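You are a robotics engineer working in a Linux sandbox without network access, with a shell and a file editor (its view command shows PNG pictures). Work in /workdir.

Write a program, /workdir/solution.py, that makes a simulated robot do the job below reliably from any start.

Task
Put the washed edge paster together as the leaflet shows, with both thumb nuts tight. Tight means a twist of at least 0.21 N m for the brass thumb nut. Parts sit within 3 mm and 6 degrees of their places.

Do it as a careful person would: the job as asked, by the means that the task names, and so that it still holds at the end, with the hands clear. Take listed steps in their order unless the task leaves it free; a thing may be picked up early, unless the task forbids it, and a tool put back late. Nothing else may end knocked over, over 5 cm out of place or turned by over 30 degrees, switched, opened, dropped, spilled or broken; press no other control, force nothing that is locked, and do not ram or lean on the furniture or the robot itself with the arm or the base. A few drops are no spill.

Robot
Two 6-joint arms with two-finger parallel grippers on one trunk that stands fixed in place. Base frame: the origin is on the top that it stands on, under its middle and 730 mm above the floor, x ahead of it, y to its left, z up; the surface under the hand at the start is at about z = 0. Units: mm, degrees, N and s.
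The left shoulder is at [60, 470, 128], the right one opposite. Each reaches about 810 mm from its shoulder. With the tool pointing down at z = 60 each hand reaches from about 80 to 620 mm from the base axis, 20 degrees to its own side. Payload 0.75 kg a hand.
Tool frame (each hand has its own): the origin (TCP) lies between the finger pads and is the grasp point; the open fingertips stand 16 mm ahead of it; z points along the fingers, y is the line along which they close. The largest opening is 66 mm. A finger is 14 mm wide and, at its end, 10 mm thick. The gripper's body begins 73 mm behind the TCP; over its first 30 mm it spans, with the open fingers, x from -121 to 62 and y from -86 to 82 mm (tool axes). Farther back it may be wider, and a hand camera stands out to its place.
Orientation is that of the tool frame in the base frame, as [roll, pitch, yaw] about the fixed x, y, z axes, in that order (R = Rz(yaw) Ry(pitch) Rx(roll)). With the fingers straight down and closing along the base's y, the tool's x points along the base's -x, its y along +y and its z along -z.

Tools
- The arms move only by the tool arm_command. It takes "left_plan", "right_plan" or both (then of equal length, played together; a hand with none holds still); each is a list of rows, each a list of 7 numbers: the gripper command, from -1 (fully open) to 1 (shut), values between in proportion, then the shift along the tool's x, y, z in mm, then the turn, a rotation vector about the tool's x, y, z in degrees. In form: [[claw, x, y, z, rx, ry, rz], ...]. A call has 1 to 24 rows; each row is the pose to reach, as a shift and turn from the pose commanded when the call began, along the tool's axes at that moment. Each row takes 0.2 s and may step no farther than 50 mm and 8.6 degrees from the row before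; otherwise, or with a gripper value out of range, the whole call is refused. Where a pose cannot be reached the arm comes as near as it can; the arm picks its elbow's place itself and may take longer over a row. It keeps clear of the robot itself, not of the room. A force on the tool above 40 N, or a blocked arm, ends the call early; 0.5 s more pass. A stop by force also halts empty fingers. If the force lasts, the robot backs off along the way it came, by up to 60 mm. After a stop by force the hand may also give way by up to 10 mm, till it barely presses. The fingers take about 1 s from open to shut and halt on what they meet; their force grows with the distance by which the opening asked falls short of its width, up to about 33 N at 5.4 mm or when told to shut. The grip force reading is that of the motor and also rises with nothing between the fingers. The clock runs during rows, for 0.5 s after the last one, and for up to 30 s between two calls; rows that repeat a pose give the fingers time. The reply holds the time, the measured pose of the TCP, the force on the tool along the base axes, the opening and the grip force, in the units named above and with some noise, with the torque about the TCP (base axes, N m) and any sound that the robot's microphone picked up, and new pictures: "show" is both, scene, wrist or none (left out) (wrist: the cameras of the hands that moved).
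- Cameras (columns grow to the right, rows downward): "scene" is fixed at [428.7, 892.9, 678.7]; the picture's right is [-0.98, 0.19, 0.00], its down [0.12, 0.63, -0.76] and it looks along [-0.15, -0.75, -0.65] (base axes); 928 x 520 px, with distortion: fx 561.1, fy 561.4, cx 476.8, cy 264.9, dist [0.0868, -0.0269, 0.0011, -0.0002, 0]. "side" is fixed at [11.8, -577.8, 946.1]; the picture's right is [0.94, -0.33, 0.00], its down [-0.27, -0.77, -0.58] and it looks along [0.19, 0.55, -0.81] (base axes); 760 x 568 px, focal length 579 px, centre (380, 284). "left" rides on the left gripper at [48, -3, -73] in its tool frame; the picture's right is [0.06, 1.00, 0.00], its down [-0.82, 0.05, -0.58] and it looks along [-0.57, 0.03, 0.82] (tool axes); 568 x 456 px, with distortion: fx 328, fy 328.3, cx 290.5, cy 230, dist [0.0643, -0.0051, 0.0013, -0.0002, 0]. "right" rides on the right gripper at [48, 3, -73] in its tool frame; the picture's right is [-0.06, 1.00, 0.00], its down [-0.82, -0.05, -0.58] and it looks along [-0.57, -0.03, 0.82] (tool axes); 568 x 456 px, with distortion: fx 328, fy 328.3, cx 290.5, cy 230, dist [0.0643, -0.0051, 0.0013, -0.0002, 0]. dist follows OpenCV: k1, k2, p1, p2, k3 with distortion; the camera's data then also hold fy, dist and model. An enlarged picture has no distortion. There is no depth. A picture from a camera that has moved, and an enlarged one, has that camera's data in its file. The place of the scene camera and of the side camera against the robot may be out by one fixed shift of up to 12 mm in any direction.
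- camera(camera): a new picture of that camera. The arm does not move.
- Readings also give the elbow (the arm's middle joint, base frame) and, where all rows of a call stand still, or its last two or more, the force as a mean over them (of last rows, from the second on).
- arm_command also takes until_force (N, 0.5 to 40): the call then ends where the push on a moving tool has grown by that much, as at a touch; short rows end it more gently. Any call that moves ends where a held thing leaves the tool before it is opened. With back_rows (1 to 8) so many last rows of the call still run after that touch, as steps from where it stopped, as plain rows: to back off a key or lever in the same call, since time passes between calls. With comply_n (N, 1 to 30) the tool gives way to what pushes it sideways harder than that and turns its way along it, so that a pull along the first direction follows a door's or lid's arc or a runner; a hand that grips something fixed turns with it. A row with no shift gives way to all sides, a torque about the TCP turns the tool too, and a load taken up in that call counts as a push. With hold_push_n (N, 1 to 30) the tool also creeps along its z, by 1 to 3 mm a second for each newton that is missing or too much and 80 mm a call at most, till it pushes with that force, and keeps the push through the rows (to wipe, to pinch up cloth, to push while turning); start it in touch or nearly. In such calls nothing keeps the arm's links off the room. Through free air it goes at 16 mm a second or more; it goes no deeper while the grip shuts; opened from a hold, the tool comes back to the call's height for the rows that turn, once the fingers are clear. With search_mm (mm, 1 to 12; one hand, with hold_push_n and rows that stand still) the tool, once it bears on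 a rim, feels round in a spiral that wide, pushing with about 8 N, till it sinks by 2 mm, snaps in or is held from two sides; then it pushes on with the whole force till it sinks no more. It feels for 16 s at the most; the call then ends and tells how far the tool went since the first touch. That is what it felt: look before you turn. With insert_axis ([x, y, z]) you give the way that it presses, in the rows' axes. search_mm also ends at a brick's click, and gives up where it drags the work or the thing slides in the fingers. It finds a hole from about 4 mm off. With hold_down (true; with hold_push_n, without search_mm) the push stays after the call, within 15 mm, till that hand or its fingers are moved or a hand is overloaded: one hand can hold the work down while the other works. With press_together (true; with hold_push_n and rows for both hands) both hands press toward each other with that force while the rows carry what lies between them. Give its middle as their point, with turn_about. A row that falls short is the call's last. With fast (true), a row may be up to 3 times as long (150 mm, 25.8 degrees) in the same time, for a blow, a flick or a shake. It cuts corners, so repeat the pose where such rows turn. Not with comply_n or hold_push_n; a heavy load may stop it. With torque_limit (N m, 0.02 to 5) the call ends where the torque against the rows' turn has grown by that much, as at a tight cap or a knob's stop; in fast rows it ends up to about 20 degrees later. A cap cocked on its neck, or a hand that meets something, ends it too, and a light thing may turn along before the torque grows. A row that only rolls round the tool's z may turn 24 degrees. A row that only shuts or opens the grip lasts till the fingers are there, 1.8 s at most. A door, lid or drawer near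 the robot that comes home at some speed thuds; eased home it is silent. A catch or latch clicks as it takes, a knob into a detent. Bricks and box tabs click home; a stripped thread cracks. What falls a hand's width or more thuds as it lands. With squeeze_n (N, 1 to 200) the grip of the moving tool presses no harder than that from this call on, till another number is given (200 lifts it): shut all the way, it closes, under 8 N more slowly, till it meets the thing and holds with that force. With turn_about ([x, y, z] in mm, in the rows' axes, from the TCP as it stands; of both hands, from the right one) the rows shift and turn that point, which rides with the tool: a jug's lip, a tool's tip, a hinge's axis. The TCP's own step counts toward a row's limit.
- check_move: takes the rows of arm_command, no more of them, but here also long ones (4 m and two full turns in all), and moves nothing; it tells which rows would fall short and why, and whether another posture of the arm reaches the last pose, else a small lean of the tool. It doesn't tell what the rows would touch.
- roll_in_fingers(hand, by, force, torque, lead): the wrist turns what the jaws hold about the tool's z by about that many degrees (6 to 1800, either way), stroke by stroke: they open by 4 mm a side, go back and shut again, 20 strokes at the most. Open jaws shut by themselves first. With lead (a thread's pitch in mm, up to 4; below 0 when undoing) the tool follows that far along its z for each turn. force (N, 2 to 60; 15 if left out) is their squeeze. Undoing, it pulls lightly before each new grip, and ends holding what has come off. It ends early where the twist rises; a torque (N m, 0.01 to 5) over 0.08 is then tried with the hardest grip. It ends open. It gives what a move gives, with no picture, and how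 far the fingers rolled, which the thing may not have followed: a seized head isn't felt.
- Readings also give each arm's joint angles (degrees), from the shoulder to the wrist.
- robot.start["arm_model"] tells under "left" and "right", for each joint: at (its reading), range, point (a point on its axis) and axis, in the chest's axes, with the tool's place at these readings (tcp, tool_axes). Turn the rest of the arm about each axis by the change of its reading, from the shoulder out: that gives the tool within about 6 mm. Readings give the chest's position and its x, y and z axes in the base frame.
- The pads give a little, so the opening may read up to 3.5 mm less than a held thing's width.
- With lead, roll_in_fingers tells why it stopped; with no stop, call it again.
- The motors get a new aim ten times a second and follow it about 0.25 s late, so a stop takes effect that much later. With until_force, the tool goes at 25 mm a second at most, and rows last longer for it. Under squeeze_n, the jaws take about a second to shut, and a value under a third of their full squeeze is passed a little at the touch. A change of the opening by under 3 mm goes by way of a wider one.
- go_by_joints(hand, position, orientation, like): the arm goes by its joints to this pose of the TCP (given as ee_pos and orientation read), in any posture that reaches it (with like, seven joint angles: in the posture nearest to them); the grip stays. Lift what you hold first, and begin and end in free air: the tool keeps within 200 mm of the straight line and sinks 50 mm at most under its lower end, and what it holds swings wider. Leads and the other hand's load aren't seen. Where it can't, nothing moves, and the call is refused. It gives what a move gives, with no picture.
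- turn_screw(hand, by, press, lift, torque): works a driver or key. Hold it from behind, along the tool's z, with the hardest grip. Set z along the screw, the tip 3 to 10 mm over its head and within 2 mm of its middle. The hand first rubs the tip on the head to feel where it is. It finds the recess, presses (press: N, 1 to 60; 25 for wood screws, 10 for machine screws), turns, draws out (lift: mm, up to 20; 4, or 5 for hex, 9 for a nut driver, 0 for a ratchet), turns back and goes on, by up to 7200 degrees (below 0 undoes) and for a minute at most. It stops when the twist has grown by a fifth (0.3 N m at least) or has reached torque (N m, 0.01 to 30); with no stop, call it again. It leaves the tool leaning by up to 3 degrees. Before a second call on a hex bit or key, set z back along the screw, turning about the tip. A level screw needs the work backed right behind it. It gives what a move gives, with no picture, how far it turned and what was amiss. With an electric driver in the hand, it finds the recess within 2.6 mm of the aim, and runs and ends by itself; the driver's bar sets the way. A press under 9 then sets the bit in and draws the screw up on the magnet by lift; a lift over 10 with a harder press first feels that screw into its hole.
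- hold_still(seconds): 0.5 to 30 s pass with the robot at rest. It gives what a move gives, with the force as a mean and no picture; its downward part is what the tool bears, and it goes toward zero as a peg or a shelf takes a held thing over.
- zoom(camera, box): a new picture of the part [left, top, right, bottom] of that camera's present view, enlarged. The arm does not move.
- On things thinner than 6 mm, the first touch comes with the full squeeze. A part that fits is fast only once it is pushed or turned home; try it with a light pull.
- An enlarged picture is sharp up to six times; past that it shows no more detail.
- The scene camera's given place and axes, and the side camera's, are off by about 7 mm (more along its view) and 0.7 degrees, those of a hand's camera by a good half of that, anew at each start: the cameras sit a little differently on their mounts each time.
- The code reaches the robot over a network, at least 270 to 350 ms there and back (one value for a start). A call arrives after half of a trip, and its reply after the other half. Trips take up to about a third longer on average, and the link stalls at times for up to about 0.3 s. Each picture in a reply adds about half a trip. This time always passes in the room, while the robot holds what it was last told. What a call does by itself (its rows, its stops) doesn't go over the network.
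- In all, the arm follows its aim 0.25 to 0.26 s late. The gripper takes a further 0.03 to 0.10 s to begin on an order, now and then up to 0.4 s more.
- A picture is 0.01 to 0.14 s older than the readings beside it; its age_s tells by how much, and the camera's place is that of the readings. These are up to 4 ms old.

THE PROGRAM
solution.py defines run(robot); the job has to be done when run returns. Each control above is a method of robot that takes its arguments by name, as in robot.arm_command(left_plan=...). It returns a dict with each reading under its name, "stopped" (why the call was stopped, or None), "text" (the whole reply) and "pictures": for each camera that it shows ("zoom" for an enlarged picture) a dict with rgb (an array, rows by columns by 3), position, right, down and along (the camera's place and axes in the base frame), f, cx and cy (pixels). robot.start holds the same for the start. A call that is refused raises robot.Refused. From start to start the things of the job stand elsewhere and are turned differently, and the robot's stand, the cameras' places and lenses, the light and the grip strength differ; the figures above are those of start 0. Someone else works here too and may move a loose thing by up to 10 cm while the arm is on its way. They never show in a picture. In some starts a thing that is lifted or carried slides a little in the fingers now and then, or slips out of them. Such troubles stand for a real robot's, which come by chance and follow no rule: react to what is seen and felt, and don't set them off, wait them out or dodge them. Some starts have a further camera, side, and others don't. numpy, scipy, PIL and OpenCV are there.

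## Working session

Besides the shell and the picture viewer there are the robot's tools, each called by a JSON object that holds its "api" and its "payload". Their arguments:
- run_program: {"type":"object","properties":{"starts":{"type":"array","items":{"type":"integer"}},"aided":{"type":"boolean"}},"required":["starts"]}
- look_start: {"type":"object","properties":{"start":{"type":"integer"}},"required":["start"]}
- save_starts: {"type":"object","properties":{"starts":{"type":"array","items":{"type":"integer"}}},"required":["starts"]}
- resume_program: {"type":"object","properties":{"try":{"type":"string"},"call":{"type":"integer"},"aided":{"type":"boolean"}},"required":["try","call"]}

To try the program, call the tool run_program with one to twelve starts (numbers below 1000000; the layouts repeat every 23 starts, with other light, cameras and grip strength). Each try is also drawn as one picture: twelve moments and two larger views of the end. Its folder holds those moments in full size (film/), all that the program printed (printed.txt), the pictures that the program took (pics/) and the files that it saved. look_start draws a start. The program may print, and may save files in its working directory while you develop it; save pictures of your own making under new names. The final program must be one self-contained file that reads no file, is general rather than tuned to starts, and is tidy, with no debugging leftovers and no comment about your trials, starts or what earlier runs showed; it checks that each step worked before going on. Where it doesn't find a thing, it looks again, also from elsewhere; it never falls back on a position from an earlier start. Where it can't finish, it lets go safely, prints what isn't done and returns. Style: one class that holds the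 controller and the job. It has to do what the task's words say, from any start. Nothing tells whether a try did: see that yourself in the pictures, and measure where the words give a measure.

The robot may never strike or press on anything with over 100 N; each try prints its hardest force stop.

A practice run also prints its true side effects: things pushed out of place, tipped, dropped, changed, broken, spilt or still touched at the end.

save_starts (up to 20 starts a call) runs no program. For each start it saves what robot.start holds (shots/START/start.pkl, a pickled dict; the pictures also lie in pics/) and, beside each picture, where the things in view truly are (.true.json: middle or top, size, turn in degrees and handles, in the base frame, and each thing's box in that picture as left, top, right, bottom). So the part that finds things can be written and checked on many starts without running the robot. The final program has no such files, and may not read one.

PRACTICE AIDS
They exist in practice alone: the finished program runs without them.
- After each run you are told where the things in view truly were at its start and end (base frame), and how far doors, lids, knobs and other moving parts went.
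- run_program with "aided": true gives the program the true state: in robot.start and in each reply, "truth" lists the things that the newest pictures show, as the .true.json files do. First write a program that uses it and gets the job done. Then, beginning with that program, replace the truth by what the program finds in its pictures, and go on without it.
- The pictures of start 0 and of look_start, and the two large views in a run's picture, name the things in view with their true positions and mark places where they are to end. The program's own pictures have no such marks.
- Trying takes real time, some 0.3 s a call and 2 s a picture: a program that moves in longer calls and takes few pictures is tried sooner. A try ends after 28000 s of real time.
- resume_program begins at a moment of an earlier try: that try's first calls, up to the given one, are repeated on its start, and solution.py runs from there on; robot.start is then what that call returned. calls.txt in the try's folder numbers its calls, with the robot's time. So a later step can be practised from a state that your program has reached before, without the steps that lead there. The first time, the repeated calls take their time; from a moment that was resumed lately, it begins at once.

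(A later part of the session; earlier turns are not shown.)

View /workdir/v/b.jpg

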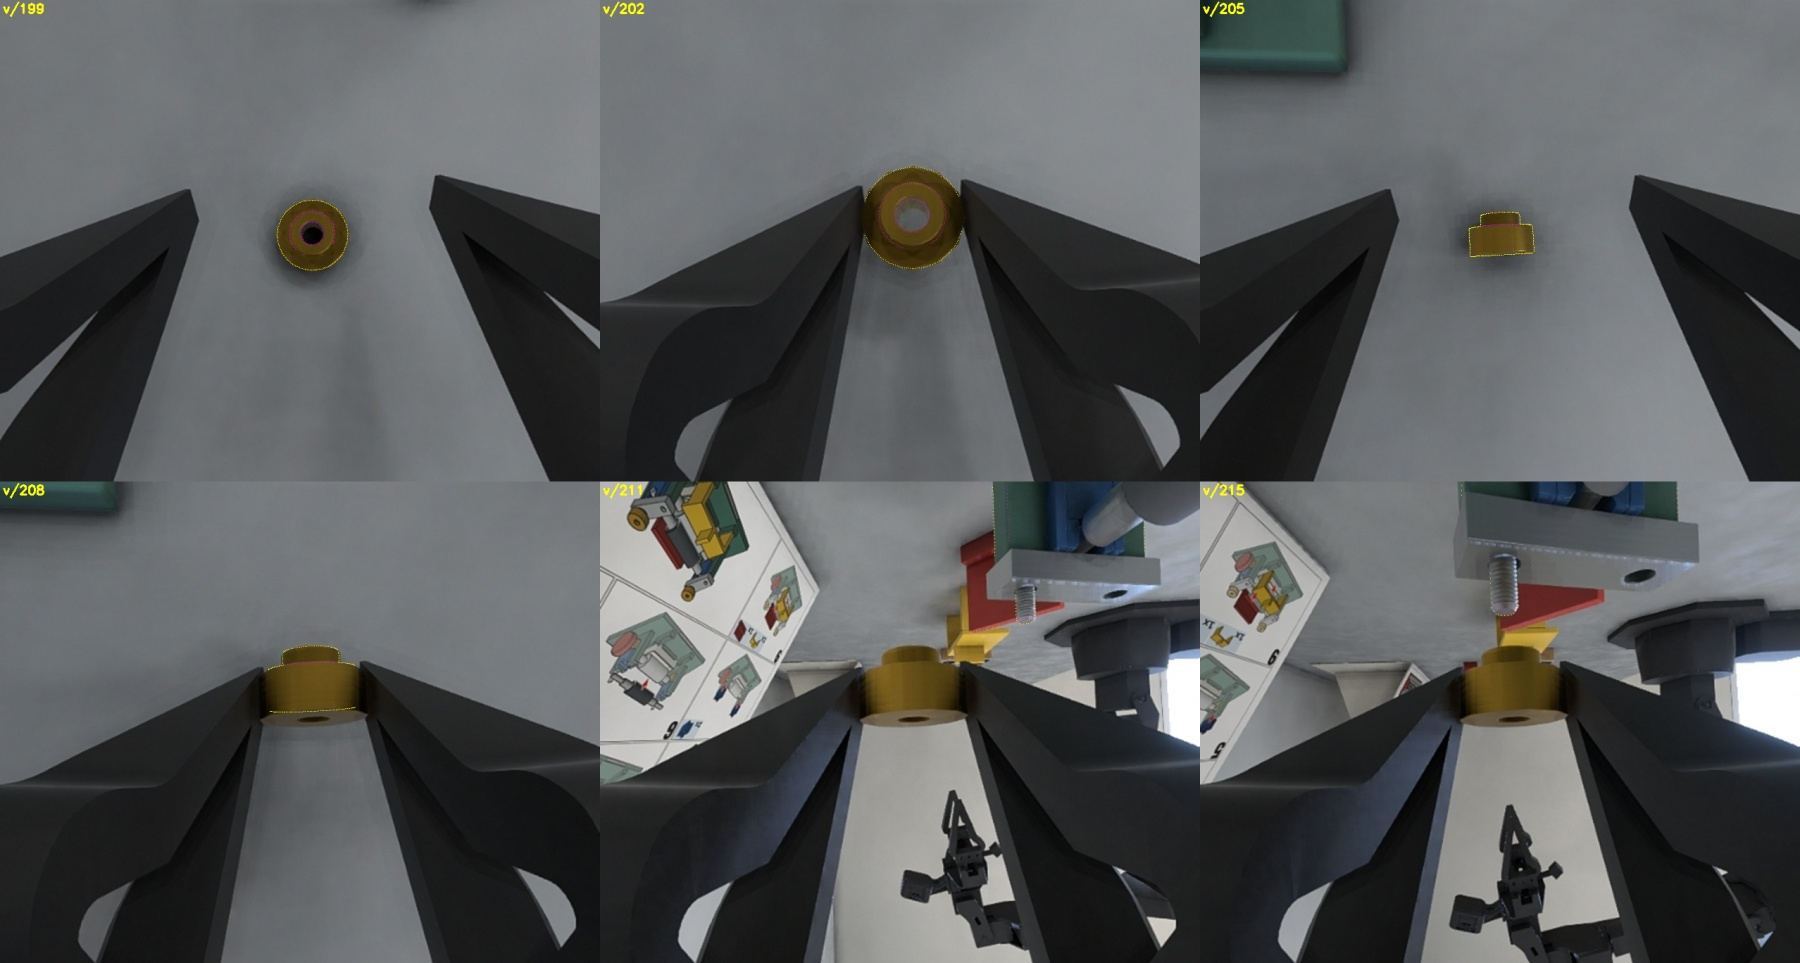

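View /workdir/v/a.jpg

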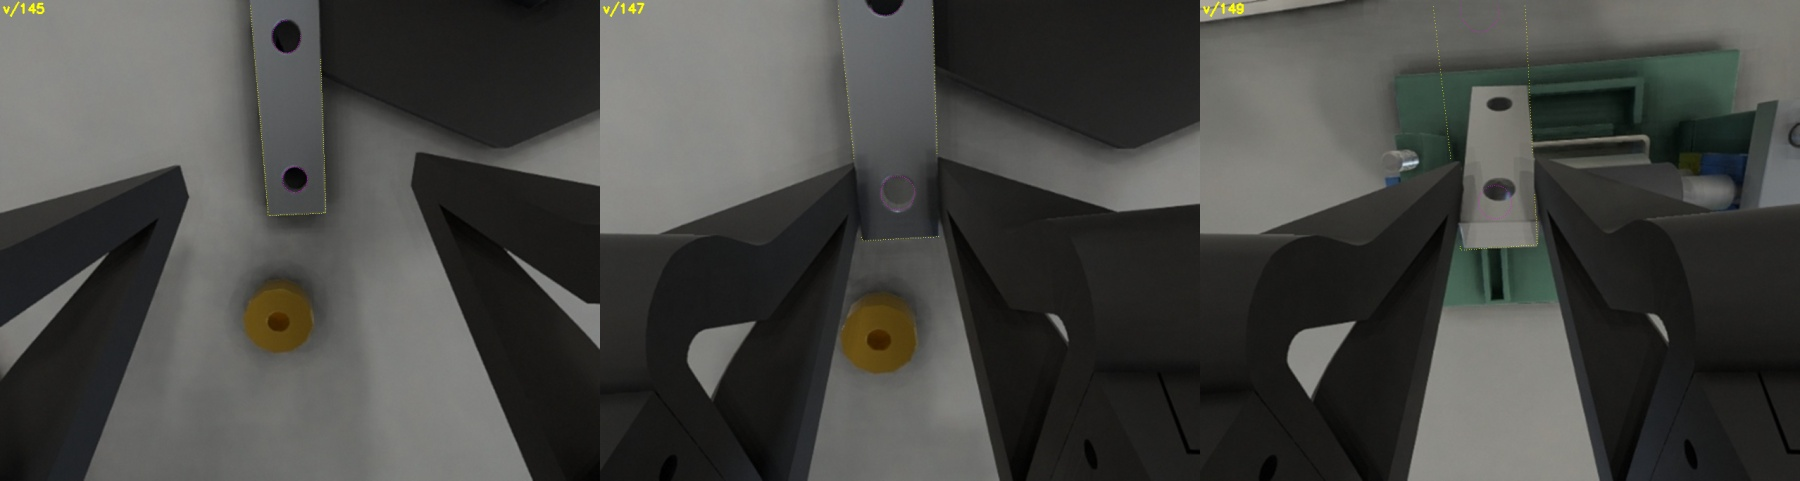

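```bash
cd /workdir; ls; wc -l src/*; wc -c src/*; cat src/a_geom.py src/b_view.py
```

```text
__pycache__
cm_sets.pkl
dev.py
dims.py
e1.py
e2.py
e3.py
ed.py
ex.py
fv.py
harness.py
lay.py
lay.txt
lg.sh
lock
mem.txt
mont.py
o1.txt
o2.txt
old
pics
pk.py
runs
shots
slides.py
solution.py
src
start0
stub.py
sv.py
t1.py
t10.py
t11.py
t12.py
t13.py
t14.py
t15.py
t16.py
t17.py
t18.py
t19.py
t2.py
t20.py
t21.py
t22.py
t23.py
t24.py
t25.py
t3.py
t30.py
t31.py
t32.py
t33.py
t34.py
t35.py
t36.py
t37.py
t38.py
t39.py
t4.py
t40.py
t41.py
t42.py
t43.py
t44.py
t5.py
t6.py
t7.py
t8.py
t9.py
v
   178 src/a_geom.py
   263 src/b_view.py
   245 src/c_models.py
   170 src/d_arm.py
   371 src/e_plan.py
   201 src/f_find.py
   863 src/g_job.py
  2291 total
  7184 src/a_geom.py
 14262 src/b_view.py
 13617 src/c_models.py
  8368 src/d_arm.py
 18143 src/e_plan.py
 11179 src/f_find.py
 44911 src/g_job.py
117664 total
import functools
import itertools
from types import SimpleNamespace as Record

import cv2
import numpy as np
from scipy.ndimage import gaussian_filter1d, maximum_filter1d
from scipy.spatial import ConvexHull
from scipy.spatial.transform import Rotation

X, Y, Z = np.eye(3)
DOWN = np.diag([-1.0, 1.0, -1.0, 1.0])


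# ---------------------------------------------------------------- poses (4 x 4, mm, degrees)

def shift(x=0.0, y=0.0, z=0.0):
    pose = np.eye(4)
    pose[:3, 3] = x, y, z
    return pose


def turn(axis, degrees):
    pose = np.eye(4)
    pose[:3, :3] = cv2.Rodrigues(np.radians(degrees) * np.asarray(axis, float))[0]
    return pose


def inv(pose):
    out = np.eye(4)
    out[:3, :3] = pose[:3, :3].T
    out[:3, 3] = -pose[:3, :3].T @ pose[:3, 3]
    return out


def carry(pose, points):
    return points @ pose[:3, :3].T + pose[:3, 3]


def from_step(step):
    """The pose that shifts by step[:3] and turns by the rotation vector step[3:]."""
    pose = turn(step[3:], 1.0)
    pose[:3, 3] = step[:3]
    return pose


def to_step(pose):
    return np.r_[pose[:3, 3], np.degrees(Rotation.from_matrix(pose[:3, :3]).as_rotvec())]


def unit(vectors):
    return vectors / (np.linalg.norm(vectors, axis=-1, keepdims=True) + 1e-12)


def yaw_of(pose):
    return np.degrees(np.arctan2(pose[1, 0], pose[0, 0]))


def flattened(pose):
    """The nearest pose that stands upright on the table."""
    return shift(*pose[:2, 3]) @ turn(Z, yaw_of(pose))


def wrap(degrees):
    return (degrees + 180.0) % 360.0 - 180.0


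# ---------------------------------------------------------------- shapes: unions of convex solids

def solid(corners, colour=None, rounding=0.0):
    """A convex solid. One without a colour is only kept clear of, and never looked for in a picture."""
    return Record(corners=np.array(corners, float), colour=colour, rounding=rounding)


def block(xs, ys, zs, colour=None, rounding=0.0):
    return solid(list(itertools.product(xs, ys, zs)), colour, rounding)


def circle(radius, sides):
    angles = np.arange(sides) * 2 * np.pi / sides
    return radius * np.c_[np.cos(angles), np.sin(angles)]


def peg(x, y, profile, colour=None, sides=16):
    """An upright round solid; profile lists (z, radius)."""
    return solid([(x + a, y + b, z) for z, r in profile for a, b in circle(r, sides)], colour)


def drum(profile, colour, sides=24):
    """A round solid about the x axis; profile lists (x, radius)."""
    return solid([(x, a, b) for x, r in profile for a, b in circle(r, sides)], colour)


def faces_and_edges(corners):
    hull = ConvexHull(corners)
    _, first, face_of = np.unique(hull.equations.round(5) + 0.0, axis=0, return_index=True, return_inverse=True)
    planes, face_of, edges = hull.equations[first], face_of.ravel(), []
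    for i, triangle in enumerate(hull.simplices):
        for k, j in enumerate(hull.neighbors[i]):
            if j > i and planes[face_of[i], :3] @ planes[face_of[j], :3] < 0.99999:
                a, b = np.delete(triangle, k)
                edges.append((corners[a], corners[b], planes[face_of[i], :3], planes[face_of[j], :3]))
    return planes, edges


def depth_inside(shape, points):
    """How deep each point lies in the shape (below 0: about how far outside)."""
    height = shape.planes[:, :3] @ points.T + shape.planes[:, 3:]
    return -np.min([face.max(axis=0) for face in np.split(height, shape.first_plane[1:])], axis=0)


def make_shape(solids, rims=(), spacing=1.0, coarse=5.0):
    """Planes for ray and clearance tests, and points along the edges that a camera can see.

    rims are further outlines on its top or bottom, such as holes, as (corner points, colour)."""
    planes, rows, colours, wire = [], [], [], []

    def add_edge(a, b, normal_a, normal_b, rounding, colour):
        count = max(1, round(np.linalg.norm(b - a) / spacing))
        for share in (np.arange(count) + 0.5) / count:
            rows.append(np.r_[a + share * (b - a), unit(b - a), normal_a, normal_b, rounding])
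            colours.append(colour)

    for part in solids:
        faces, edges = faces_and_edges(part.corners)
        planes.append(faces)
        for edge in edges:
            wire.append(np.linspace(edge[0], edge[1], int(np.linalg.norm(edge[1] - edge[0]) / coarse) + 2))
            if part.colour:
                add_edge(*edge, part.rounding, part.colour)
    for outline, colour in rims:
        facing = Z if outline[0, 2] > 0 else -Z
        for a, b in zip(outline, np.roll(outline, -1, axis=0)):
            add_edge(a, b, facing, facing, -1.0, colour)
    corners = np.vstack([part.corners for part in solids])
    shape = Record(solids=solids, planes=np.vstack(planes), low=corners.min(axis=0), high=corners.max(axis=0),
                   first_plane=np.cumsum([0] + [len(p) for p in planes[:-1]]), corners=corners)
    wire = np.vstack(wire)
    shape.wire = wire[np.unique((wire / 2).round(), axis=0, return_index=True)[1]]
    shape.middle = (shape.low + shape.high) / 2
    shape.radius = np.linalg.norm(corners - shape.middle, axis=1).max()
    if rows:
        rows = np.array(rows)
        points, normal_a, normal_b, rim = rows[:, :3], rows[:, 6:9], rows[:, 9:12], rows[:, 12] < 0
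        overlap = (normal_a * normal_b).sum(axis=1, keepdims=True)
        covered = sum(depth_inside(shape, points + 0.15 * face + 0.3 * unit(overlap * face - other)) > 0
                      for face, other in ((normal_a, normal_b), (normal_b, normal_a)))
        keep = np.flatnonzero(rim | (covered == 0))
        keep = np.random.default_rng(0).permutation(keep)
        shape.edge = Record(point=points[keep], along=rows[keep, 3:6], normal_a=normal_a[keep],
                            normal_b=normal_b[keep], rounding=np.maximum(rows[keep, 12], 0), rim=rim[keep],
                            colour=np.array(colours)[keep])
    return shape


def gap_between(shape_a, pose_a, shape_b, pose_b, far=30.0):
    """About how far apart two shapes are; below 0 where they overlap, and at most far."""
    if np.linalg.norm(carry(pose_a, shape_a.middle) - carry(pose_b, shape_b.middle)) > (
            shape_a.radius + shape_b.radius + far):
        return far
    gap, between = far, inv(pose_b) @ pose_a
    for shape, points in ((shape_b, carry(between, shape_a.wire)), (shape_a, carry(inv(between), shape_b.wire))):
        points = points[((points > shape.low - gap) & (points < shape.high + gap)).all(axis=1)]
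        if len(points):
            gap = min(gap, -depth_inside(shape, points).max())
    return gap


def hidden_by(shape, eye, points, margin=0.0):
    """Whether the shape, grown by margin, lies between the eye and each point (all in the shape's axes)."""
    normals = shape.planes[:, :3].astype(np.float32)
    start = normals @ eye.astype(np.float32) + (shape.planes[:, 3] - margin).astype(np.float32)
    slope = (points - eye).astype(np.float32) @ normals.T
    slope[np.abs(slope) < 1e-6] = 1e-6
    cross = -start / slope
    enter = np.maximum.reduceat(np.where(slope < 0, cross, 0.0), shape.first_plane, axis=1)
    leave = np.minimum.reduceat(np.where(slope > 0, cross, 1.0), shape.first_plane, axis=1)
    return (enter < leave).any(axis=1)


# ---------------------------------------------------------------- pictures

def camera_pose(picture):
    pose = np.eye(4)
    u, _, vt = np.linalg.svd(np.c_[picture["right"], picture["down"], picture["along"]])
    pose[:3, :3], pose[:3, 3] = u @ vt, picture["position"]
    return pose


def make_view(picture, white=None):
    """A picture with its lens, as log brightness and two colour shares, white balanced on the grey table."""
    rgb = np.asarray(picture["rgb"], np.float32) + 6.0
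    if white is None:
        sample = rgb[::4, ::4].reshape(-1, 3)
        sample = sample[(sample.min(axis=1) > 65) & (sample.max(axis=1) < 1.35 * sample.min(axis=1))]
        white = np.median(sample / sample.mean(axis=1, keepdims=True), axis=0) if len(sample) > 50 else np.ones(3)
    rgb = cv2.GaussianBlur(rgb / np.float32(white), (0, 0), 0.7)
    red, green, blue = cv2.split(rgb)
    total = red + green + blue
    tone = cv2.merge([np.log(total / 3), 2.12 * (red - green) / total, 1.22 * (red + green - 2 * blue) / total])
    return Record(rgb=picture["rgb"], tone=tone, white=white, pose=camera_pose(picture), size=rgb.shape[1::-1],
                  focal=np.array([picture["f"], picture.get("fy", picture["f"])]), masks={},
                  centre=np.array([picture["cx"], picture["cy"]]) - 0.5,
                  dist=np.array(picture.get("dist", np.zeros(5)), float))


def project(view, points):
    """Pixels of points given in the camera's axes."""
    depth = np.maximum(points[..., 2], 1.0)
    x, y = points[..., 0] / depth, points[..., 1] / depth
    k1, k2, p1, p2, fx, fy, cx, cy = np.r_[view.dist[:4], view.focal, view.centre].tolist()
    square = np.minimum(x * x + y * y, 2.0)
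    gain = 1 + square * (k1 + k2 * square) + 2 * p1 * y + 2 * p2 * x
    return np.stack([(x * gain + p2 * square) * fx + cx, (y * gain + p1 * square) * fy + cy], axis=-1)


def in_picture(view, pixels, border=2):
    columns, rows = pixels[..., 0], pixels[..., 1]
    return (np.minimum(columns, rows) >= border) & (columns < view.size[0] - border) & (rows < view.size[1] - border)


HUES = {"green": (188, 22, 0.14), "blue": (246, 14, 0.28), "red": (33, 9, 0.28), "gold": (73, 8, 0.42),
        "wood": (57, 6, 0.28)}
GREYS = ("steel", "white", "black")


def colour_mask(view, colour):
    """How well, from 0 to 1, each pixel has the colour. Paper is what outshines the table."""
    if colour not in view.masks:
        view.masks = dict(list(view.masks.items())[-1:])
        a, b = view.tone[..., 1], view.tone[..., 2]
        strength = np.hypot(a, b)
        if colour in HUES:
            hue, width, least = HUES[colour]
            off = np.abs(wrap(np.degrees(np.arctan2(b, a)) - hue))
            mask = np.clip(2.0 - off / width, 0, 1) * np.clip(2 * strength / least - 1, 0, 1)
        else:
            mask = np.clip(2.5 - strength / 0.1, 0, 1)
        if colour == "paper":
            light = view.tone[..., 0]
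            mask *= np.clip((light - np.percentile(light[light > light.mean() - 0.2], 30)) / 0.2 - 0.6, 0, 1)
        view.masks[colour] = mask.astype(np.float32)
    return view.masks[colour]


def sample(image, pixels):
    pixels = pixels.astype(np.float32)
    return cv2.remap(image, pixels[..., 0], pixels[..., 1], cv2.INTER_LINEAR, borderMode=cv2.BORDER_REPLICATE)


def outline_mask(view, shape, pose):
    """The pixels that the shape covers when it has this pose in the camera's axes."""
    mask = np.zeros(view.size[::-1], np.uint8)
    for part in shape.solids:
        corners = carry(pose, part.corners)
        ahead, behind = corners[corners[:, 2] > 10], corners[corners[:, 2] <= 10, None]
        if len(ahead):
            cuts = behind + (ahead - behind) * (10 - behind[..., 2:]) / (ahead[:, 2:] - behind[..., 2:])
            pixels = project(view, np.vstack([ahead, cuts.reshape(-1, 3)]))
            cv2.fillConvexPoly(mask, cv2.convexHull((pixels * 8).round().astype(np.int32)), 1, shift=3)
    return mask


def visible_edges(view, shape, pose, screens=(), most=500, whole=False):
    """The edge points of a shape that this view shows (whole: also beyond its border). Poses are in its axes.

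    screens lists (shape, pose, margin) of other things that may stand in the way."""
    edge, eye = shape.edge, inv(pose)[:3, 3]
    sight = unit(edge.point - eye)
    face_a, face_b = -(edge.normal_a * sight).sum(axis=1), -(edge.normal_b * sight).sum(axis=1)
    contour = face_a * face_b < 0
    sharp = (edge.normal_a * edge.normal_b).sum(axis=1) < 0.8
    crease = (np.minimum(face_a, face_b) > 0.08) & (sharp | edge.rim) & (edge.colour != "black")
    side = np.cross(sight, edge.along)
    index = np.flatnonzero((contour | crease) & (np.linalg.norm(side, axis=1) > 0.25))
    if not whole:
        index = index[in_picture(view, project(view, carry(pose, edge.point[index])), 3)]
    index = index[:3 * most]
    middle = unit(edge.normal_a[index] + edge.normal_b[index])
    side = unit(side[index])
    side *= np.where((side * middle).sum(axis=1) < 0, -1, 1)[:, None]
    clear = ~hidden_by(shape, eye, edge.point[index] + 0.2 * middle - 0.3 * sight[index])
    points = edge.point[index] + edge.rounding[index, None] * (
        np.where(contour[index, None], side, middle) - np.sqrt(2) * middle)
    seen = carry(pose, points)
    clear &= seen[:, 2] > 20
    for other, other_pose, margin in screens:
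        back = inv(other_pose)
        clear[clear] = ~hidden_by(other, back[:3, 3], carry(back, seen[clear]), margin)
    keep = np.flatnonzero(clear)[:most]
    index, points, seen, side = index[keep], points[keep], seen[keep], side[keep]
    pixels = project(view, seen)
    tangent = unit(project(view, seen + 0.1 * edge.along[index] @ pose[:3, :3].T) - pixels)
    normal = np.c_[tangent[:, 1], -tangent[:, 0]]
    outward = project(view, seen + 0.1 * side @ pose[:3, :3].T) - pixels
    normal *= np.where((normal * outward).sum(axis=1) < 0, -1, 1)[:, None]
    outer = contour[index] & ~hidden_by(shape, eye, eye + 1.6 * (edge.point[index] + 1.5 * side - eye))
    return Record(index=index, point=points, pixel=pixels, normal=normal, contour=contour[index], outer=outer,
                  colour=edge.colour[index])


def slopes_of(view):
    weighted = cv2.multiply(view.tone, (1.0, 1.3, 1.3, 0.0))
    return [cv2.Scharr(weighted, -1, *order, scale=1 / 32) for order in ((1, 0), (0, 1))]


def edge_strength(view, edges, reach):
    """For each edge point, how much the picture looks like that edge at -reach .. reach pixels across it.

    Gives the slope of the plain brightness, which peaks right on an edge, and how good an edge would be there."""
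    normal = edges.normal[:, None, :]
    tangent = normal[..., ::-1] * (1, -1)
    line = edges.pixel[:, None, :] + np.arange(-reach, reach + 1)[None, :, None] * normal
    slope_x, slope_y = (sum(sample(s, line + k * tangent) for k in (-2, -1, 0, 1, 2)) / 5 for s in slopes_of(view))
    across = np.linalg.norm(slope_x * normal[..., :1] + slope_y * normal[..., 1:], axis=2)
    along = np.linalg.norm(slope_x * tangent[..., :1] + slope_y * tangent[..., 1:], axis=2)
    weight = np.clip(1.5 - 2.5 * along / (across + 1e-4), 0, 1) * in_picture(view, line)
    for colour in set(edges.colour):
        rows = edges.colour == colour
        mask = colour_mask(view, colour)
        inner, beyond = (sample(mask, line[rows] + k * normal[rows]) for k in (-2.5, 2.5))
        if colour in HUES:
            weight[rows] *= np.where(edges.outer[rows, None], inner * (1 - 0.85 * beyond), inner * beyond)
        else:
            weight[rows] *= 0.15 + 0.85 * inner
    return across * np.exp(sample(view.tone, line)[..., 0]), weight * across ** 2 / (across ** 2 + 0.02 ** 2)


def find_peaks(slope, merit, count=6):
    """The strongest few edges on each search line: where they are (pixels) and how good (0 to 1)."""
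    before, here, after = slope[:, :-2], slope[:, 1:-1], slope[:, 2:]
    good = np.where((here > before) & (here >= after), merit[:, 1:-1], 0)
    place = np.arange(here.shape[1]) - here.shape[1] // 2 + 0.5 * (after - before) / np.maximum(
        2 * here - before - after, 1e-6) * (good > 0)
    best = np.argsort(-good, axis=1)[:, :count]
    return np.take_along_axis(place, best, 1), np.take_along_axis(good, best, 1)


def edge_jacobian(view, edges, pose):
    """Pixels that each edge point moves across its edge for a step of the shape in its own axes."""
    seen = carry(pose, edges.point)
    scale = edges.normal * view.focal / seen[:, 2:]
    pull = np.c_[scale, -(scale * seen[:, :2]).sum(axis=1) / seen[:, 2]] @ pose[:3, :3]
    return np.c_[pull, np.radians(np.cross(edges.point, pull))]


def settle(jacobian, place, good, starts, offset, widths, worth):
    """From each start, climb to the nearest step that lays the edges on peaks. Steps are in units of the prior."""
    steps = starts
    for width in widths:
        miss = place[None] - (steps @ jacobian.T).astype(np.float32)[..., None]
        like = good[None] * np.exp(-0.5 * (miss / width) ** 2)
        total = like.sum(axis=2) + 0.15
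        share = like.sum(axis=2) / total * worth / width ** 2
        pull = (like * miss).sum(axis=2) / total * worth / width ** 2
        stiffness = np.einsum("sn,ni,nj->sij", share, jacobian, jacobian, optimize=True) + np.eye(len(offset))
        steps = steps + np.linalg.solve(stiffness, (pull @ jacobian - steps - offset)[..., None])[..., 0]
    score = worth * np.log(total / 0.15).sum(axis=1) - 0.5 * ((steps + offset) ** 2).sum(axis=1)
    return steps, score, stiffness, like.max(axis=2)


def best_starts(jacobian, place, good, offset, reach, rng, keep=10):
    """Search the whole prior, from coarse to fine, for the steps that lay most edges on peaks."""
    table = np.zeros((len(place), 2 * reach + 1), np.float32)
    np.maximum.at(table, (np.arange(len(place))[:, None], np.clip(place.round().astype(int) + reach, 0, 2 * reach)),
                  good)
    rows, size = np.arange(len(place)) * table.shape[1], len(offset)
    moves, directions = np.linalg.eigh(jacobian.T @ jacobian / len(place))
    moves = np.sqrt(np.maximum(moves, 1e-9))
    steps = np.vstack([np.zeros(size), 1.2 * rng.normal(size=(2500, size)) - offset])
    width = max(moves.max() / 5, 1.0)
    while True:
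        field = gaussian_filter1d(maximum_filter1d(table, int(width) * 2 + 1, axis=1), 0.6 * width, axis=1)
        columns = np.clip((steps @ jacobian.T).round().astype(int) + reach, 0, 2 * reach)
        score = field.ravel()[rows + columns].mean(axis=1) - 0.003 * ((steps + offset) ** 2).sum(axis=1)
        steps = steps[np.argsort(-score)[:60]]
        if width <= 1.0:
            break
        width = max(width / 1.7, 1.0)
        spread = np.minimum(1.3 * width / moves, 0.6)
        steps = np.vstack([steps, np.repeat(steps, 25, axis=0) + rng.normal(size=(1500, size)) * spread @ directions.T])
    chosen = [steps[0]]
    for step in steps[1:]:
        if len(chosen) < keep and min(np.linalg.norm((step - other) @ directions * moves) for other in chosen) > 1.0:
            chosen.append(step)
    return np.array(chosen)


def fit_shape(views, shape, guess, spread, search=True, most=400):
    """Lay a shape's edges on the pictures.

    views lists (view, the camera's pose, screens) in the axes of guess. spread (6 x k) is the square root of
    the guess's covariance, as steps in the shape's own axes. Gives the pose, its covariance and the share of
    the edges that were found: of all, of the outline, and of the rims of holes."""
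    rng = np.random.default_rng(1)
    offset, pose = np.zeros(spread.shape[1]), guess
    fit = Record(pose=guess, support=0.0, outer_support=0.0, rim_support=0.0, count=0, covariance=spread @ spread.T)
    for stage in ("wide", "near", "fine") if search else ("near", "fine"):
        seen = []
        for view, camera, screens in views:
            back = inv(camera)
            edges = visible_edges(view, shape, back @ pose, [(s, back @ p, m) for s, p, m in screens], most)
            if len(edges.index) >= 8:
                seen.append((view, edges, edge_jacobian(view, edges, back @ pose) @ spread))
        if not seen:
            return fit
        jacobian = np.vstack([item[2] for item in seen])
        doubt = np.percentile(np.linalg.norm(jacobian, axis=1), 90)
        reach = int(np.clip({"wide": 3 * doubt + 4, "near": min(doubt + 4, 9), "fine": 4}[stage], 4, 110))
        peaks = [find_peaks(*edge_strength(view, edges, reach + 1), count=min(reach // 2 + 1, 12))
                 for view, edges, _ in seen]
        place, good = (np.vstack(column).astype(np.float32) for column in zip(*peaks))
        worth = min(1.0, 60.0 / len(place))
        if stage == "fine":
            starts, widths = np.zeros((1, len(offset))), (1.2, 1.0, 0.8, 0.8, 0.8, 0.8)
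        else:
            narrow = 1.0 if stage == "wide" else min(1.0, 3.0 / doubt)
            starts = narrow * best_starts(jacobian * narrow, place, good, offset * narrow, reach, rng)
            widths = (2.0, 1.5, 1.2, 1.0, 1.0)
        steps, score, stiffness, found = settle(jacobian, place, good, starts, offset, widths, worth)
        best = np.argmax(score)
        offset, pose = offset + steps[best], pose @ from_step(spread @ steps[best])
    outer = np.concatenate([edges.outer for _, edges, _ in seen])
    found = np.minimum(found[best] / 0.4, 1.0)
    rim = np.concatenate([shape.edge.rim[edges.index] for _, edges, _ in seen])
    return Record(pose=pose, support=found.mean(), outer_support=found[outer].mean() if outer.any() else 0.0,
                  rim_support=(found[rim].sum() + 6) / (rim.sum() + 10), count=len(found),
                  covariance=spread @ np.linalg.inv(stiffness[best]) @ spread.T)


def spread_of(millimetres, degrees, axes=np.eye(4)):
    """A spread (6 x 6) for shifts along and turns about the given axes, which are a pose in the shape's own."""
    spread = np.zeros((6, 6))
    spread[:3, :3] = spread[3:, 3:] = axes[:3, :3]
    spread[:3, 3:] = np.radians(np.cross(axes[:3, 3], axes[:3, :3].T).T)
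    return spread * np.r_[np.broadcast_to(millimetres, 3), np.broadcast_to(degrees, 3)]


def root_of(covariance):
    sizes, directions = np.linalg.eigh(covariance)
    return directions * np.sqrt(np.maximum(sizes, 1e-9))
```

```bash
cd /workdir; cat src/c_models.py
```

```text
# ---------------------------------------------------------------- the edge paster and what stands around it

def frame_shape():
    """Origin under the middle of the base plate; x to the right and y to the rear, seen from the label."""
    parts = [block((-105, 105), (-80, 80), (0, 14), "green", 3.0)]

    def wall(xs, ys, top, rounding=0.4):
        parts.append(block(xs, ys, (13.99, top), "green", rounding))

    for side in (-1, 1):
        def across(*values):
            return [side * value for value in values]

        wall(across(71.85, 84.15), (19.9, 41.7), 93, 1.0)
        wall(across(71.85, 84.15), (-25.7, -3.9), 93, 1.0)
        wall(across(71.85, 84.15), (-25.7, 41.7), 34, 1.0)
        parts.append(peg(78 * side, 31, [(92.99, 4), (117.8, 4), (119, 3)], "steel"))
        parts.append(peg(78 * side, -15, [(92.99, 3), (99.8, 3), (101.8, 2)], "steel"))
        wall(across(46.6, 50.6), (-10, 26), 22)
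        wall((-30, 30), np.add(8, across(28.1, 32)), 22)
        wall(across(40.6, 45.6), (42.2, 67.6), 26)
        for xs, ys in (((40.5, 44.5), (-73.4, -22.7)), ((53.6, 57.6), (-73.4, -22.7)),
                       ((40.5, 57.6), (-73.4, -69.6)), ((40.5, 57.6), (-26.6, -22.7))):
            wall(across(*xs), ys, 26)
    wall((-45.6, 45.6), (62.6, 67.6), 26)
    wall((-30, 30), (39.9, 43.4), 22)
    return make_shape(parts, spacing=1.5)


def bearing_shape(colour, floor, height):
    parts = [block((-13, 13), (-11.1, 11.1), (0, floor), colour)]
    for side in (-1, 1):
        cheek = [(5.5, floor - 0.01), (11.1, floor - 0.01), (11.1, height), (7.2, height), (5.5, height - 1.7)]
        parts.append(solid([(x, side * y, z) for x in (-13, 13) for y, z in cheek], colour))
        flange = [(8.3, 0), (13, 0), (13, height), (6.8, height), (6.8, 3)]
        parts += [solid([(end * x, side * y, z) for y in (11.09, 16) for x, z in flange], colour) for end in (-1, 1)]
    return make_shape(parts, spacing=0.5)


def roller_shape(radius, knob):
    parts = [drum([(-94, 5), (101 if knob else 94, 5)], "steel", 16),
             drum([(-64, 6.5), (-62, 8), (62, 8), (64, 6.5)], "steel"),
             drum([(-38, radius - 0.7), (-37.3, radius), (37.3, radius), (38, radius - 0.7)], "steel", 36)]
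    if knob:
        parts.append(drum([(100, 24.6), (101.3, 25.9), (112.7, 25.9), (114, 24.6)], "red", 36))
    return make_shape(parts)


def rounded_outline(half_x, half_y, radius, z):
    corner = circle(radius, 16)
    return np.array([(sx * (half_x - radius) + corner[k % 16, 0], sy * (half_y - radius) + corner[k % 16, 1], z)
                     for first, (sx, sy) in enumerate(((1, 1), (-1, 1), (-1, -1), (1, -1)))
                     for k in range(4 * first, 4 * first + 5)])


def trough_shape():
    return make_shape([solid(np.vstack([rounded_outline(46, 27.5, 2.5, z) for z in (0, 26)]), "white", 0.6)])


def keeper_shape():
    holes = [(np.c_[circle(4.6, 24) + (0, y), np.full(24, z)], "steel") for y in (-23, 23) for z in (0, 12)]
    return make_shape([block((-11, 11), (-36, 36), (0, 12), "steel", 0.3)], holes, 0.7)


def nut_shape():
    parts = [peg(0, 0, [(5.5, 13.75), (17, 13.75)], "gold", 24), peg(0, 0, [(0, 8.5), (5.51, 8.5)], "gold", 24)]
    return make_shape(parts, [(np.c_[circle(4.25, 24), np.full(24, z)], "gold") for z in (0, 17)], 0.5)


def wiper_shape():
    return make_shape([block((-40, 40), (0, 10), (0, 75), "red", 1.2), block((-40, 40), (0, 18), (0, 14), "red", 1.2),
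                       block((-37, 37), (-17.5, 0.01), (35, 39), "red", 0.5)])


def feed_table_shape():
    legs = [block((45 * side, 53 * side), (-27, 15), (0, 56), "gold", 0.5) for side in (-1, 1)]
    return make_shape([block((-53, 53), (-27, 27), (50, 56), "gold", 0.5),
                       block((-4, 4), (-27, 11), (50, 78), "gold", 0.5)] + legs)


def cradle_shape():
    parts = [block((-75, 75), (-62, 62), (0, 8.5), "wood", 0.3)]
    for xs in ((-57.5, -47.5), (47.5, 57.5)):
        parts.append(block(xs, (-59, 59), (8.49, 26), "wood"))
        parts += [block(xs, ys, (25.99, 36), "wood") for ys in ((-59, -46), (-27, -12), (12, 27), (46, 59))]
    return make_shape(parts, spacing=1.5)


def leaflet_shape():
    board = [(x, y, z) for x in (-210, 210) for y, z in ((-96.5, 3), (-93, 0), (46.5, 262), (43, 265))]
    stand = [(x, y, z) for x in (-204, 204) for y, z in ((-90, 0), (46, 255), (96, 0))]
    return make_shape([solid(board, "paper"), solid(stand)], spacing=3.0, coarse=15.0)


def open_tips_shape():
    """The outline of the wide open fingertips, exact as the hand's own camera sees it."""
    corners = ((8.5, 32.95, 16), (-1.4, 32.45, 16), (-1.4, 32.95, 16), (18.1, 52, -30), (-16.3, 36.3, -30))
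    shape = make_shape([solid([(x, side * y, z) for x, y, z in corners], "black") for side in (-1, 1)], spacing=0.5)
    shape.edge = Record(**{name: rows[shape.edge.point[:, 2] > -29] for name, rows in vars(shape.edge).items()})
    return shape


def finger_solids(opening, sections):
    """A solid for each finger; sections lists (z, the span in x, the span in y from the pad outward)."""
    return [solid([(x, side * (opening / 2 + y), z) for z, xs, ys in sections for x in xs for y in ys])
            for side in (-1, 1)]


@functools.lru_cache(maxsize=None)
def finger_shape(opening):
    """Both fingers as the hand's camera sees them, opened by a whole number of millimetres."""
    front = ((FINGERTIP, (-1.5, 8.5), (0, 1.2)), (-30, (-18, 18.1), (3.4, 19)), (-44, (-25, 21), (4.5, 23)))
    root = ((-44, (-25, 25.5), (5.5, 26.5)), (-59, (-27, 27), (6.5, 26.5)), (-74, (-22, 22), (7, 26.5)))
    return make_shape(finger_solids(opening, front) + finger_solids(opening, root))


@functools.lru_cache(maxsize=None)
def hand_shape(opening):
    rail = [(a * x, b * y, z) for x, y in ((22, 80), (31, 15)) for a in (-1, 1) for b in (-1, 1) for z in (-74, -108)]
    housing = ((-121, -102), (-100, -89), (-28, -103), (-28, -125), (-118, -138))
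    camera = ((52, -68), (30, -76), (30, -86), (53, -92), (64, -81))
    finger = ((FINGERTIP, (-7, 8.5), (0, 10)), (-47, (-26, 27), (4.7, 26.5)), (-74, (-22, 22), (6.5, 26.5)))
    return make_shape(finger_solids(opening, finger) + [
        solid(rail), solid([(x, y, z) for x, z in housing for y in (-23, 23)]),
        solid([(x, y, z) for x, z in camera for y in (-10, 10)]), block((-34, 34), (-42, 42), (-235, -108))],
        coarse=6.0)


def grasps_round(point, axis, width, bite=6.0, cost=0.0, across=2.5):
    """Grasps that close along the axis on the point, from every side; the fingertips pass it by bite."""
    side = np.roll(axis, 1)
    level = np.eye(4)
    level[:3] = np.c_[np.cross(axis, side), axis, side, point]
    return [(level @ turn(Y, angle) @ turn(Z, flip) @ shift(-across, 0, bite - FINGERTIP), width, cost)
            for angle in range(0, 360, 10) for flip in (0, 180)]


def resting_poses(shape, centre, twins):
    """The different ways in which a shape with this centre of mass can lie on the table, upright first."""
    planes, downs, rests = faces_and_edges(shape.corners)[0], [], []
    for plane in planes[np.argsort(planes[:, 2])]:
        down, height = plane[:3], plane[:3] @ centre + plane[3]
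        stable = (planes[:, :3] @ (centre - height * down) + planes[:, 3]).max() < 1e-3
        if stable and height > -60 and all((twins[:, :3, :3] @ down @ other).max() < 0.985 for other in downs):
            axis = np.cross(down, -Z) if abs(down[2]) < 0.9999 else X
            downs.append(down)
            rests.append(shift(z=-plane[3]) @ turn(unit(axis), np.degrees(np.arccos(np.clip(-down[2], -1, 1)))))
    return rests


def make_kind(name, shape, colour, centre=(0, 0, 0), grasps=(), twins=(np.eye(4),), round_about=None, mark=None,
              yaws=None, sure=0.42):
    """twins are the turns that lay the part onto itself; round_about is the axis of a round part; mark is a
    point amid its colour; sure is the quality from which a fit is believed."""
    kind = Record(name=name, shape=shape, colour=colour, twins=np.array(twins), round_about=round_about, yaws=yaws,
                  sure=sure, centre=np.array(centre, float), mark=np.array(mark or centre, float), rests=[np.eye(4)])
    if grasps:
        kind.grasps, kind.widths, kind.costs = (np.array(column) for column in zip(*grasps))
        kind.rests = resting_poses(shape, kind.centre, kind.twins)
    return kind


def make_thing(kind, pose, sought=False):
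    """One thing on the table. seat is its place in the frame once it is there; done, that it was seen to sit right;
    sought, that its pose comes from a search for it alone."""
    return Record(kind=kind, pose=pose, seat=None, done=False, tight=False, resets=0, sought=sought)


FINGERTIP, PAD_MIDDLE = 16.0, 2.5
HALF_TURNS = [np.eye(4), turn(Z, 180)]
ROLLS = [turn(X, angle) for angle in range(0, 360, 10)]

FRAME = make_kind("frame", frame_shape(), "green", (0, 0, 14))
CRADLE = make_kind("cradle", cradle_shape(), "wood", (0, 0, 9), twins=HALF_TURNS)
LEAFLET = make_kind("leaflet", leaflet_shape(), "paper", (0, -82, 30), yaws=(-110, -70))
TROUGH = make_kind(
    "trough", trough_shape(), "white", (0, 0, 10),
    grasps_round((0, 0, 20), Y, 55) + grasps_round((15, 0, 11), Y, 55, 5, 2.0)
    + grasps_round((0, 25, 13), Z, 26, 7, 3.0), HALF_TURNS, sure=0.6)
BRASS_BEARING = make_kind(
    "brass bearing", bearing_shape("gold", 12.5, 24), "gold", (0, 0, 11),
    grasps_round((0, 0, 9), X, 26, 5) + grasps_round((9, 0, 12), Y, 32, 5, 3.0), HALF_TURNS)
BLUE_BEARING = make_kind(
    "blue bearing", bearing_shape("blue", 22.5, 34), "blue", (0, 0, 15),
    grasps_round((0, 0, 19), X, 26, 5) + grasps_round((0, 10, 27), X, 26, 5, 1.0)
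    + grasps_round((9, 0, 17), Y, 32, 5, 3.0), HALF_TURNS)
STEEL_ROLLER = make_kind(
    "steel roller", roller_shape(18, True), "red", (10, 0, 0),
    grasps_round((10, 0, 0), Y, 36, 7.5) + grasps_round((28, 0, 0), Y, 36, 7.5, 2.0)
    + grasps_round((-12, 0, 0), Y, 36, 7.5, 3.0) + grasps_round((51, 0, 0), Y, 16, 7, 5.0), ROLLS, X, (107, 0, 0))
RUBBER_ROLLER = make_kind(
    "rubber roller", roller_shape(15, False), "steel", (0, 0, 0),
    grasps_round((0, 0, 0), Y, 30, 8) + grasps_round((28, 0, 0), Y, 30, 8, 2.0) + grasps_round((51, 0, 0), Y, 16, 7, 5.0),
    [half @ roll for half in HALF_TURNS for roll in ROLLS], X, sure=0.53)
KEEPER = make_kind(
    "keeper plate", keeper_shape(), "steel", (0, 0, 6),
    grasps_round((0, 0, 6), X, 22, 3) + grasps_round((0, 22, 8), X, 22, 3, 3.0) + grasps_round((2, 10, 6), Z, 12, 4, 3.0),
    HALF_TURNS + [shift(z=12) @ turn(axis, 180) for axis in (X, Y)], sure=0.62)
NUT = make_kind(
    "thumb nut", nut_shape(), "gold", (0, 0, 10),
    grasps_round((0, 0, 11), X, 27.5, 5, across=0.0) + grasps_round((0, 0, 7.5), X, 27.5, 3.5, 3.0, 0.0),
    [turn(Z, angle) for angle in range(0, 360, 15)], Z)
FEED_TABLE = make_kind(
    "feed table", feed_table_shape(), "gold", (0, -3, 43),
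    grasps_round((0, -5, 66), X, 8, 7) + grasps_round((0, -18, 68), X, 8, 6, 2.0)
    + [grasp for side in (-1, 1) for grasp in grasps_round((49 * side, -12, 25), X, 8, 6, 3.0)
       + grasps_round((35 * side, 0, 53), Y, 54, 6, 3.0)])
WIPER = make_kind(
    "wiper", wiper_shape(), "red", (0, 5, 34),
    grasps_round((0, 5, 64), Y, 10, 8) + [
        grasp for side in (-1, 1) for grasp in grasps_round((22 * side, 5, 64), Y, 10, 8, 2.0)
        + grasps_round((18 * side, -10, 37), Z, 4, 4, 3.0) + grasps_round((18 * side, 15.5, 7), Z, 14, 3, 3.0)
        + grasps_round((18 * side, 17.5, 7), Z, 14, 2, 5.0)])

# The leaflet's steps: the part, its places in the frame, and the height of its origin where it first meets the frame.
STEPS = [(TROUGH, [(0, 8, 14)], 22),
         (BRASS_BEARING, [(-78, 8, 34), (78, 8, 34)], 93),
         (STEEL_ROLLER, [(0, 8, 51.5)], 64),
         (BLUE_BEARING, [(-78, 8, 58), (78, 8, 58)], 93),
         (RUBBER_ROLLER, [(0, 8, 85.5)], 98),
         (KEEPER, [(-78, 8, 93), (78, 8, 93)], 119),
         (NUT, [(-78, 31, 112), (78, 31, 112)], 119),
         (FEED_TABLE, [(0, -42, 14)], 26),
         (WIPER, [(0, 44, 14)], 26)]
# Where a part does not go in, it is tried again at these offsets: across the fingers, and from finger to finger.
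TRIALS = [[(0, 0), (1.2, 0), (-1.2, 0)], [(0, 0), (0.6, 0.9), (-0.6, -0.9)], [(2, 0), (-2, 0), (0, 0)],
          [(-0.6, 0.9), (0.6, -0.9), (0, 0)]]
# A nut drops to its place above, and is screwed down from there onto the keeper plate.
KEEPER_TOP, THREAD_PITCH, TIGHT = 105.0, 1.5, 0.21
# How many there are of each kind, in the order in which they are best told apart.
STOCK = [(LEAFLET, 1), (CRADLE, 1), (FEED_TABLE, 1), (WIPER, 1), (STEEL_ROLLER, 1), (BLUE_BEARING, 2), (NUT, 2),
         (BRASS_BEARING, 2), (TROUGH, 1), (RUBBER_ROLLER, 1), (KEEPER, 2)]

PEDESTAL = make_shape([peg(0, 0, [(-128, 112), (-112, 112)], sides=8), peg(0, 0, [(-112, 76), (-45, 76)], sides=12),
                       peg(0, 0, [(-45, 62), (35, 55)], sides=12), block((-215, -60), (-55, 55), (-128, -60))],
                      coarse=12.0)
UPPER_ARM = make_shape([block((-22, 22), (-22, 22), (30, 290)), block((-30, 85), (-48, 48), (270, 330))], coarse=12.0)
MAST = make_shape([peg(0, 0, [(0, 49), (58, 49)], sides=12), peg(0, 0, [(58, 35), (95, 35)], sides=12),
                   solid([(x + a, b, z) for x, z in ((-10, 95), (-145, 600)) for a, b in circle(28, 8)])], coarse=12.0)
# Where leaflets may stand. The hands never look from there, and keep out of it until the job's own has been found.
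BACK_OF_TABLE = make_shape(
    [solid([(x, y, z) for y in (-1000, 1000) for x, z in ((440, 0), (570, 275), (800, 275), (800, 0))])], coarse=25.0)
OPEN_TIPS = open_tips_shape()
```

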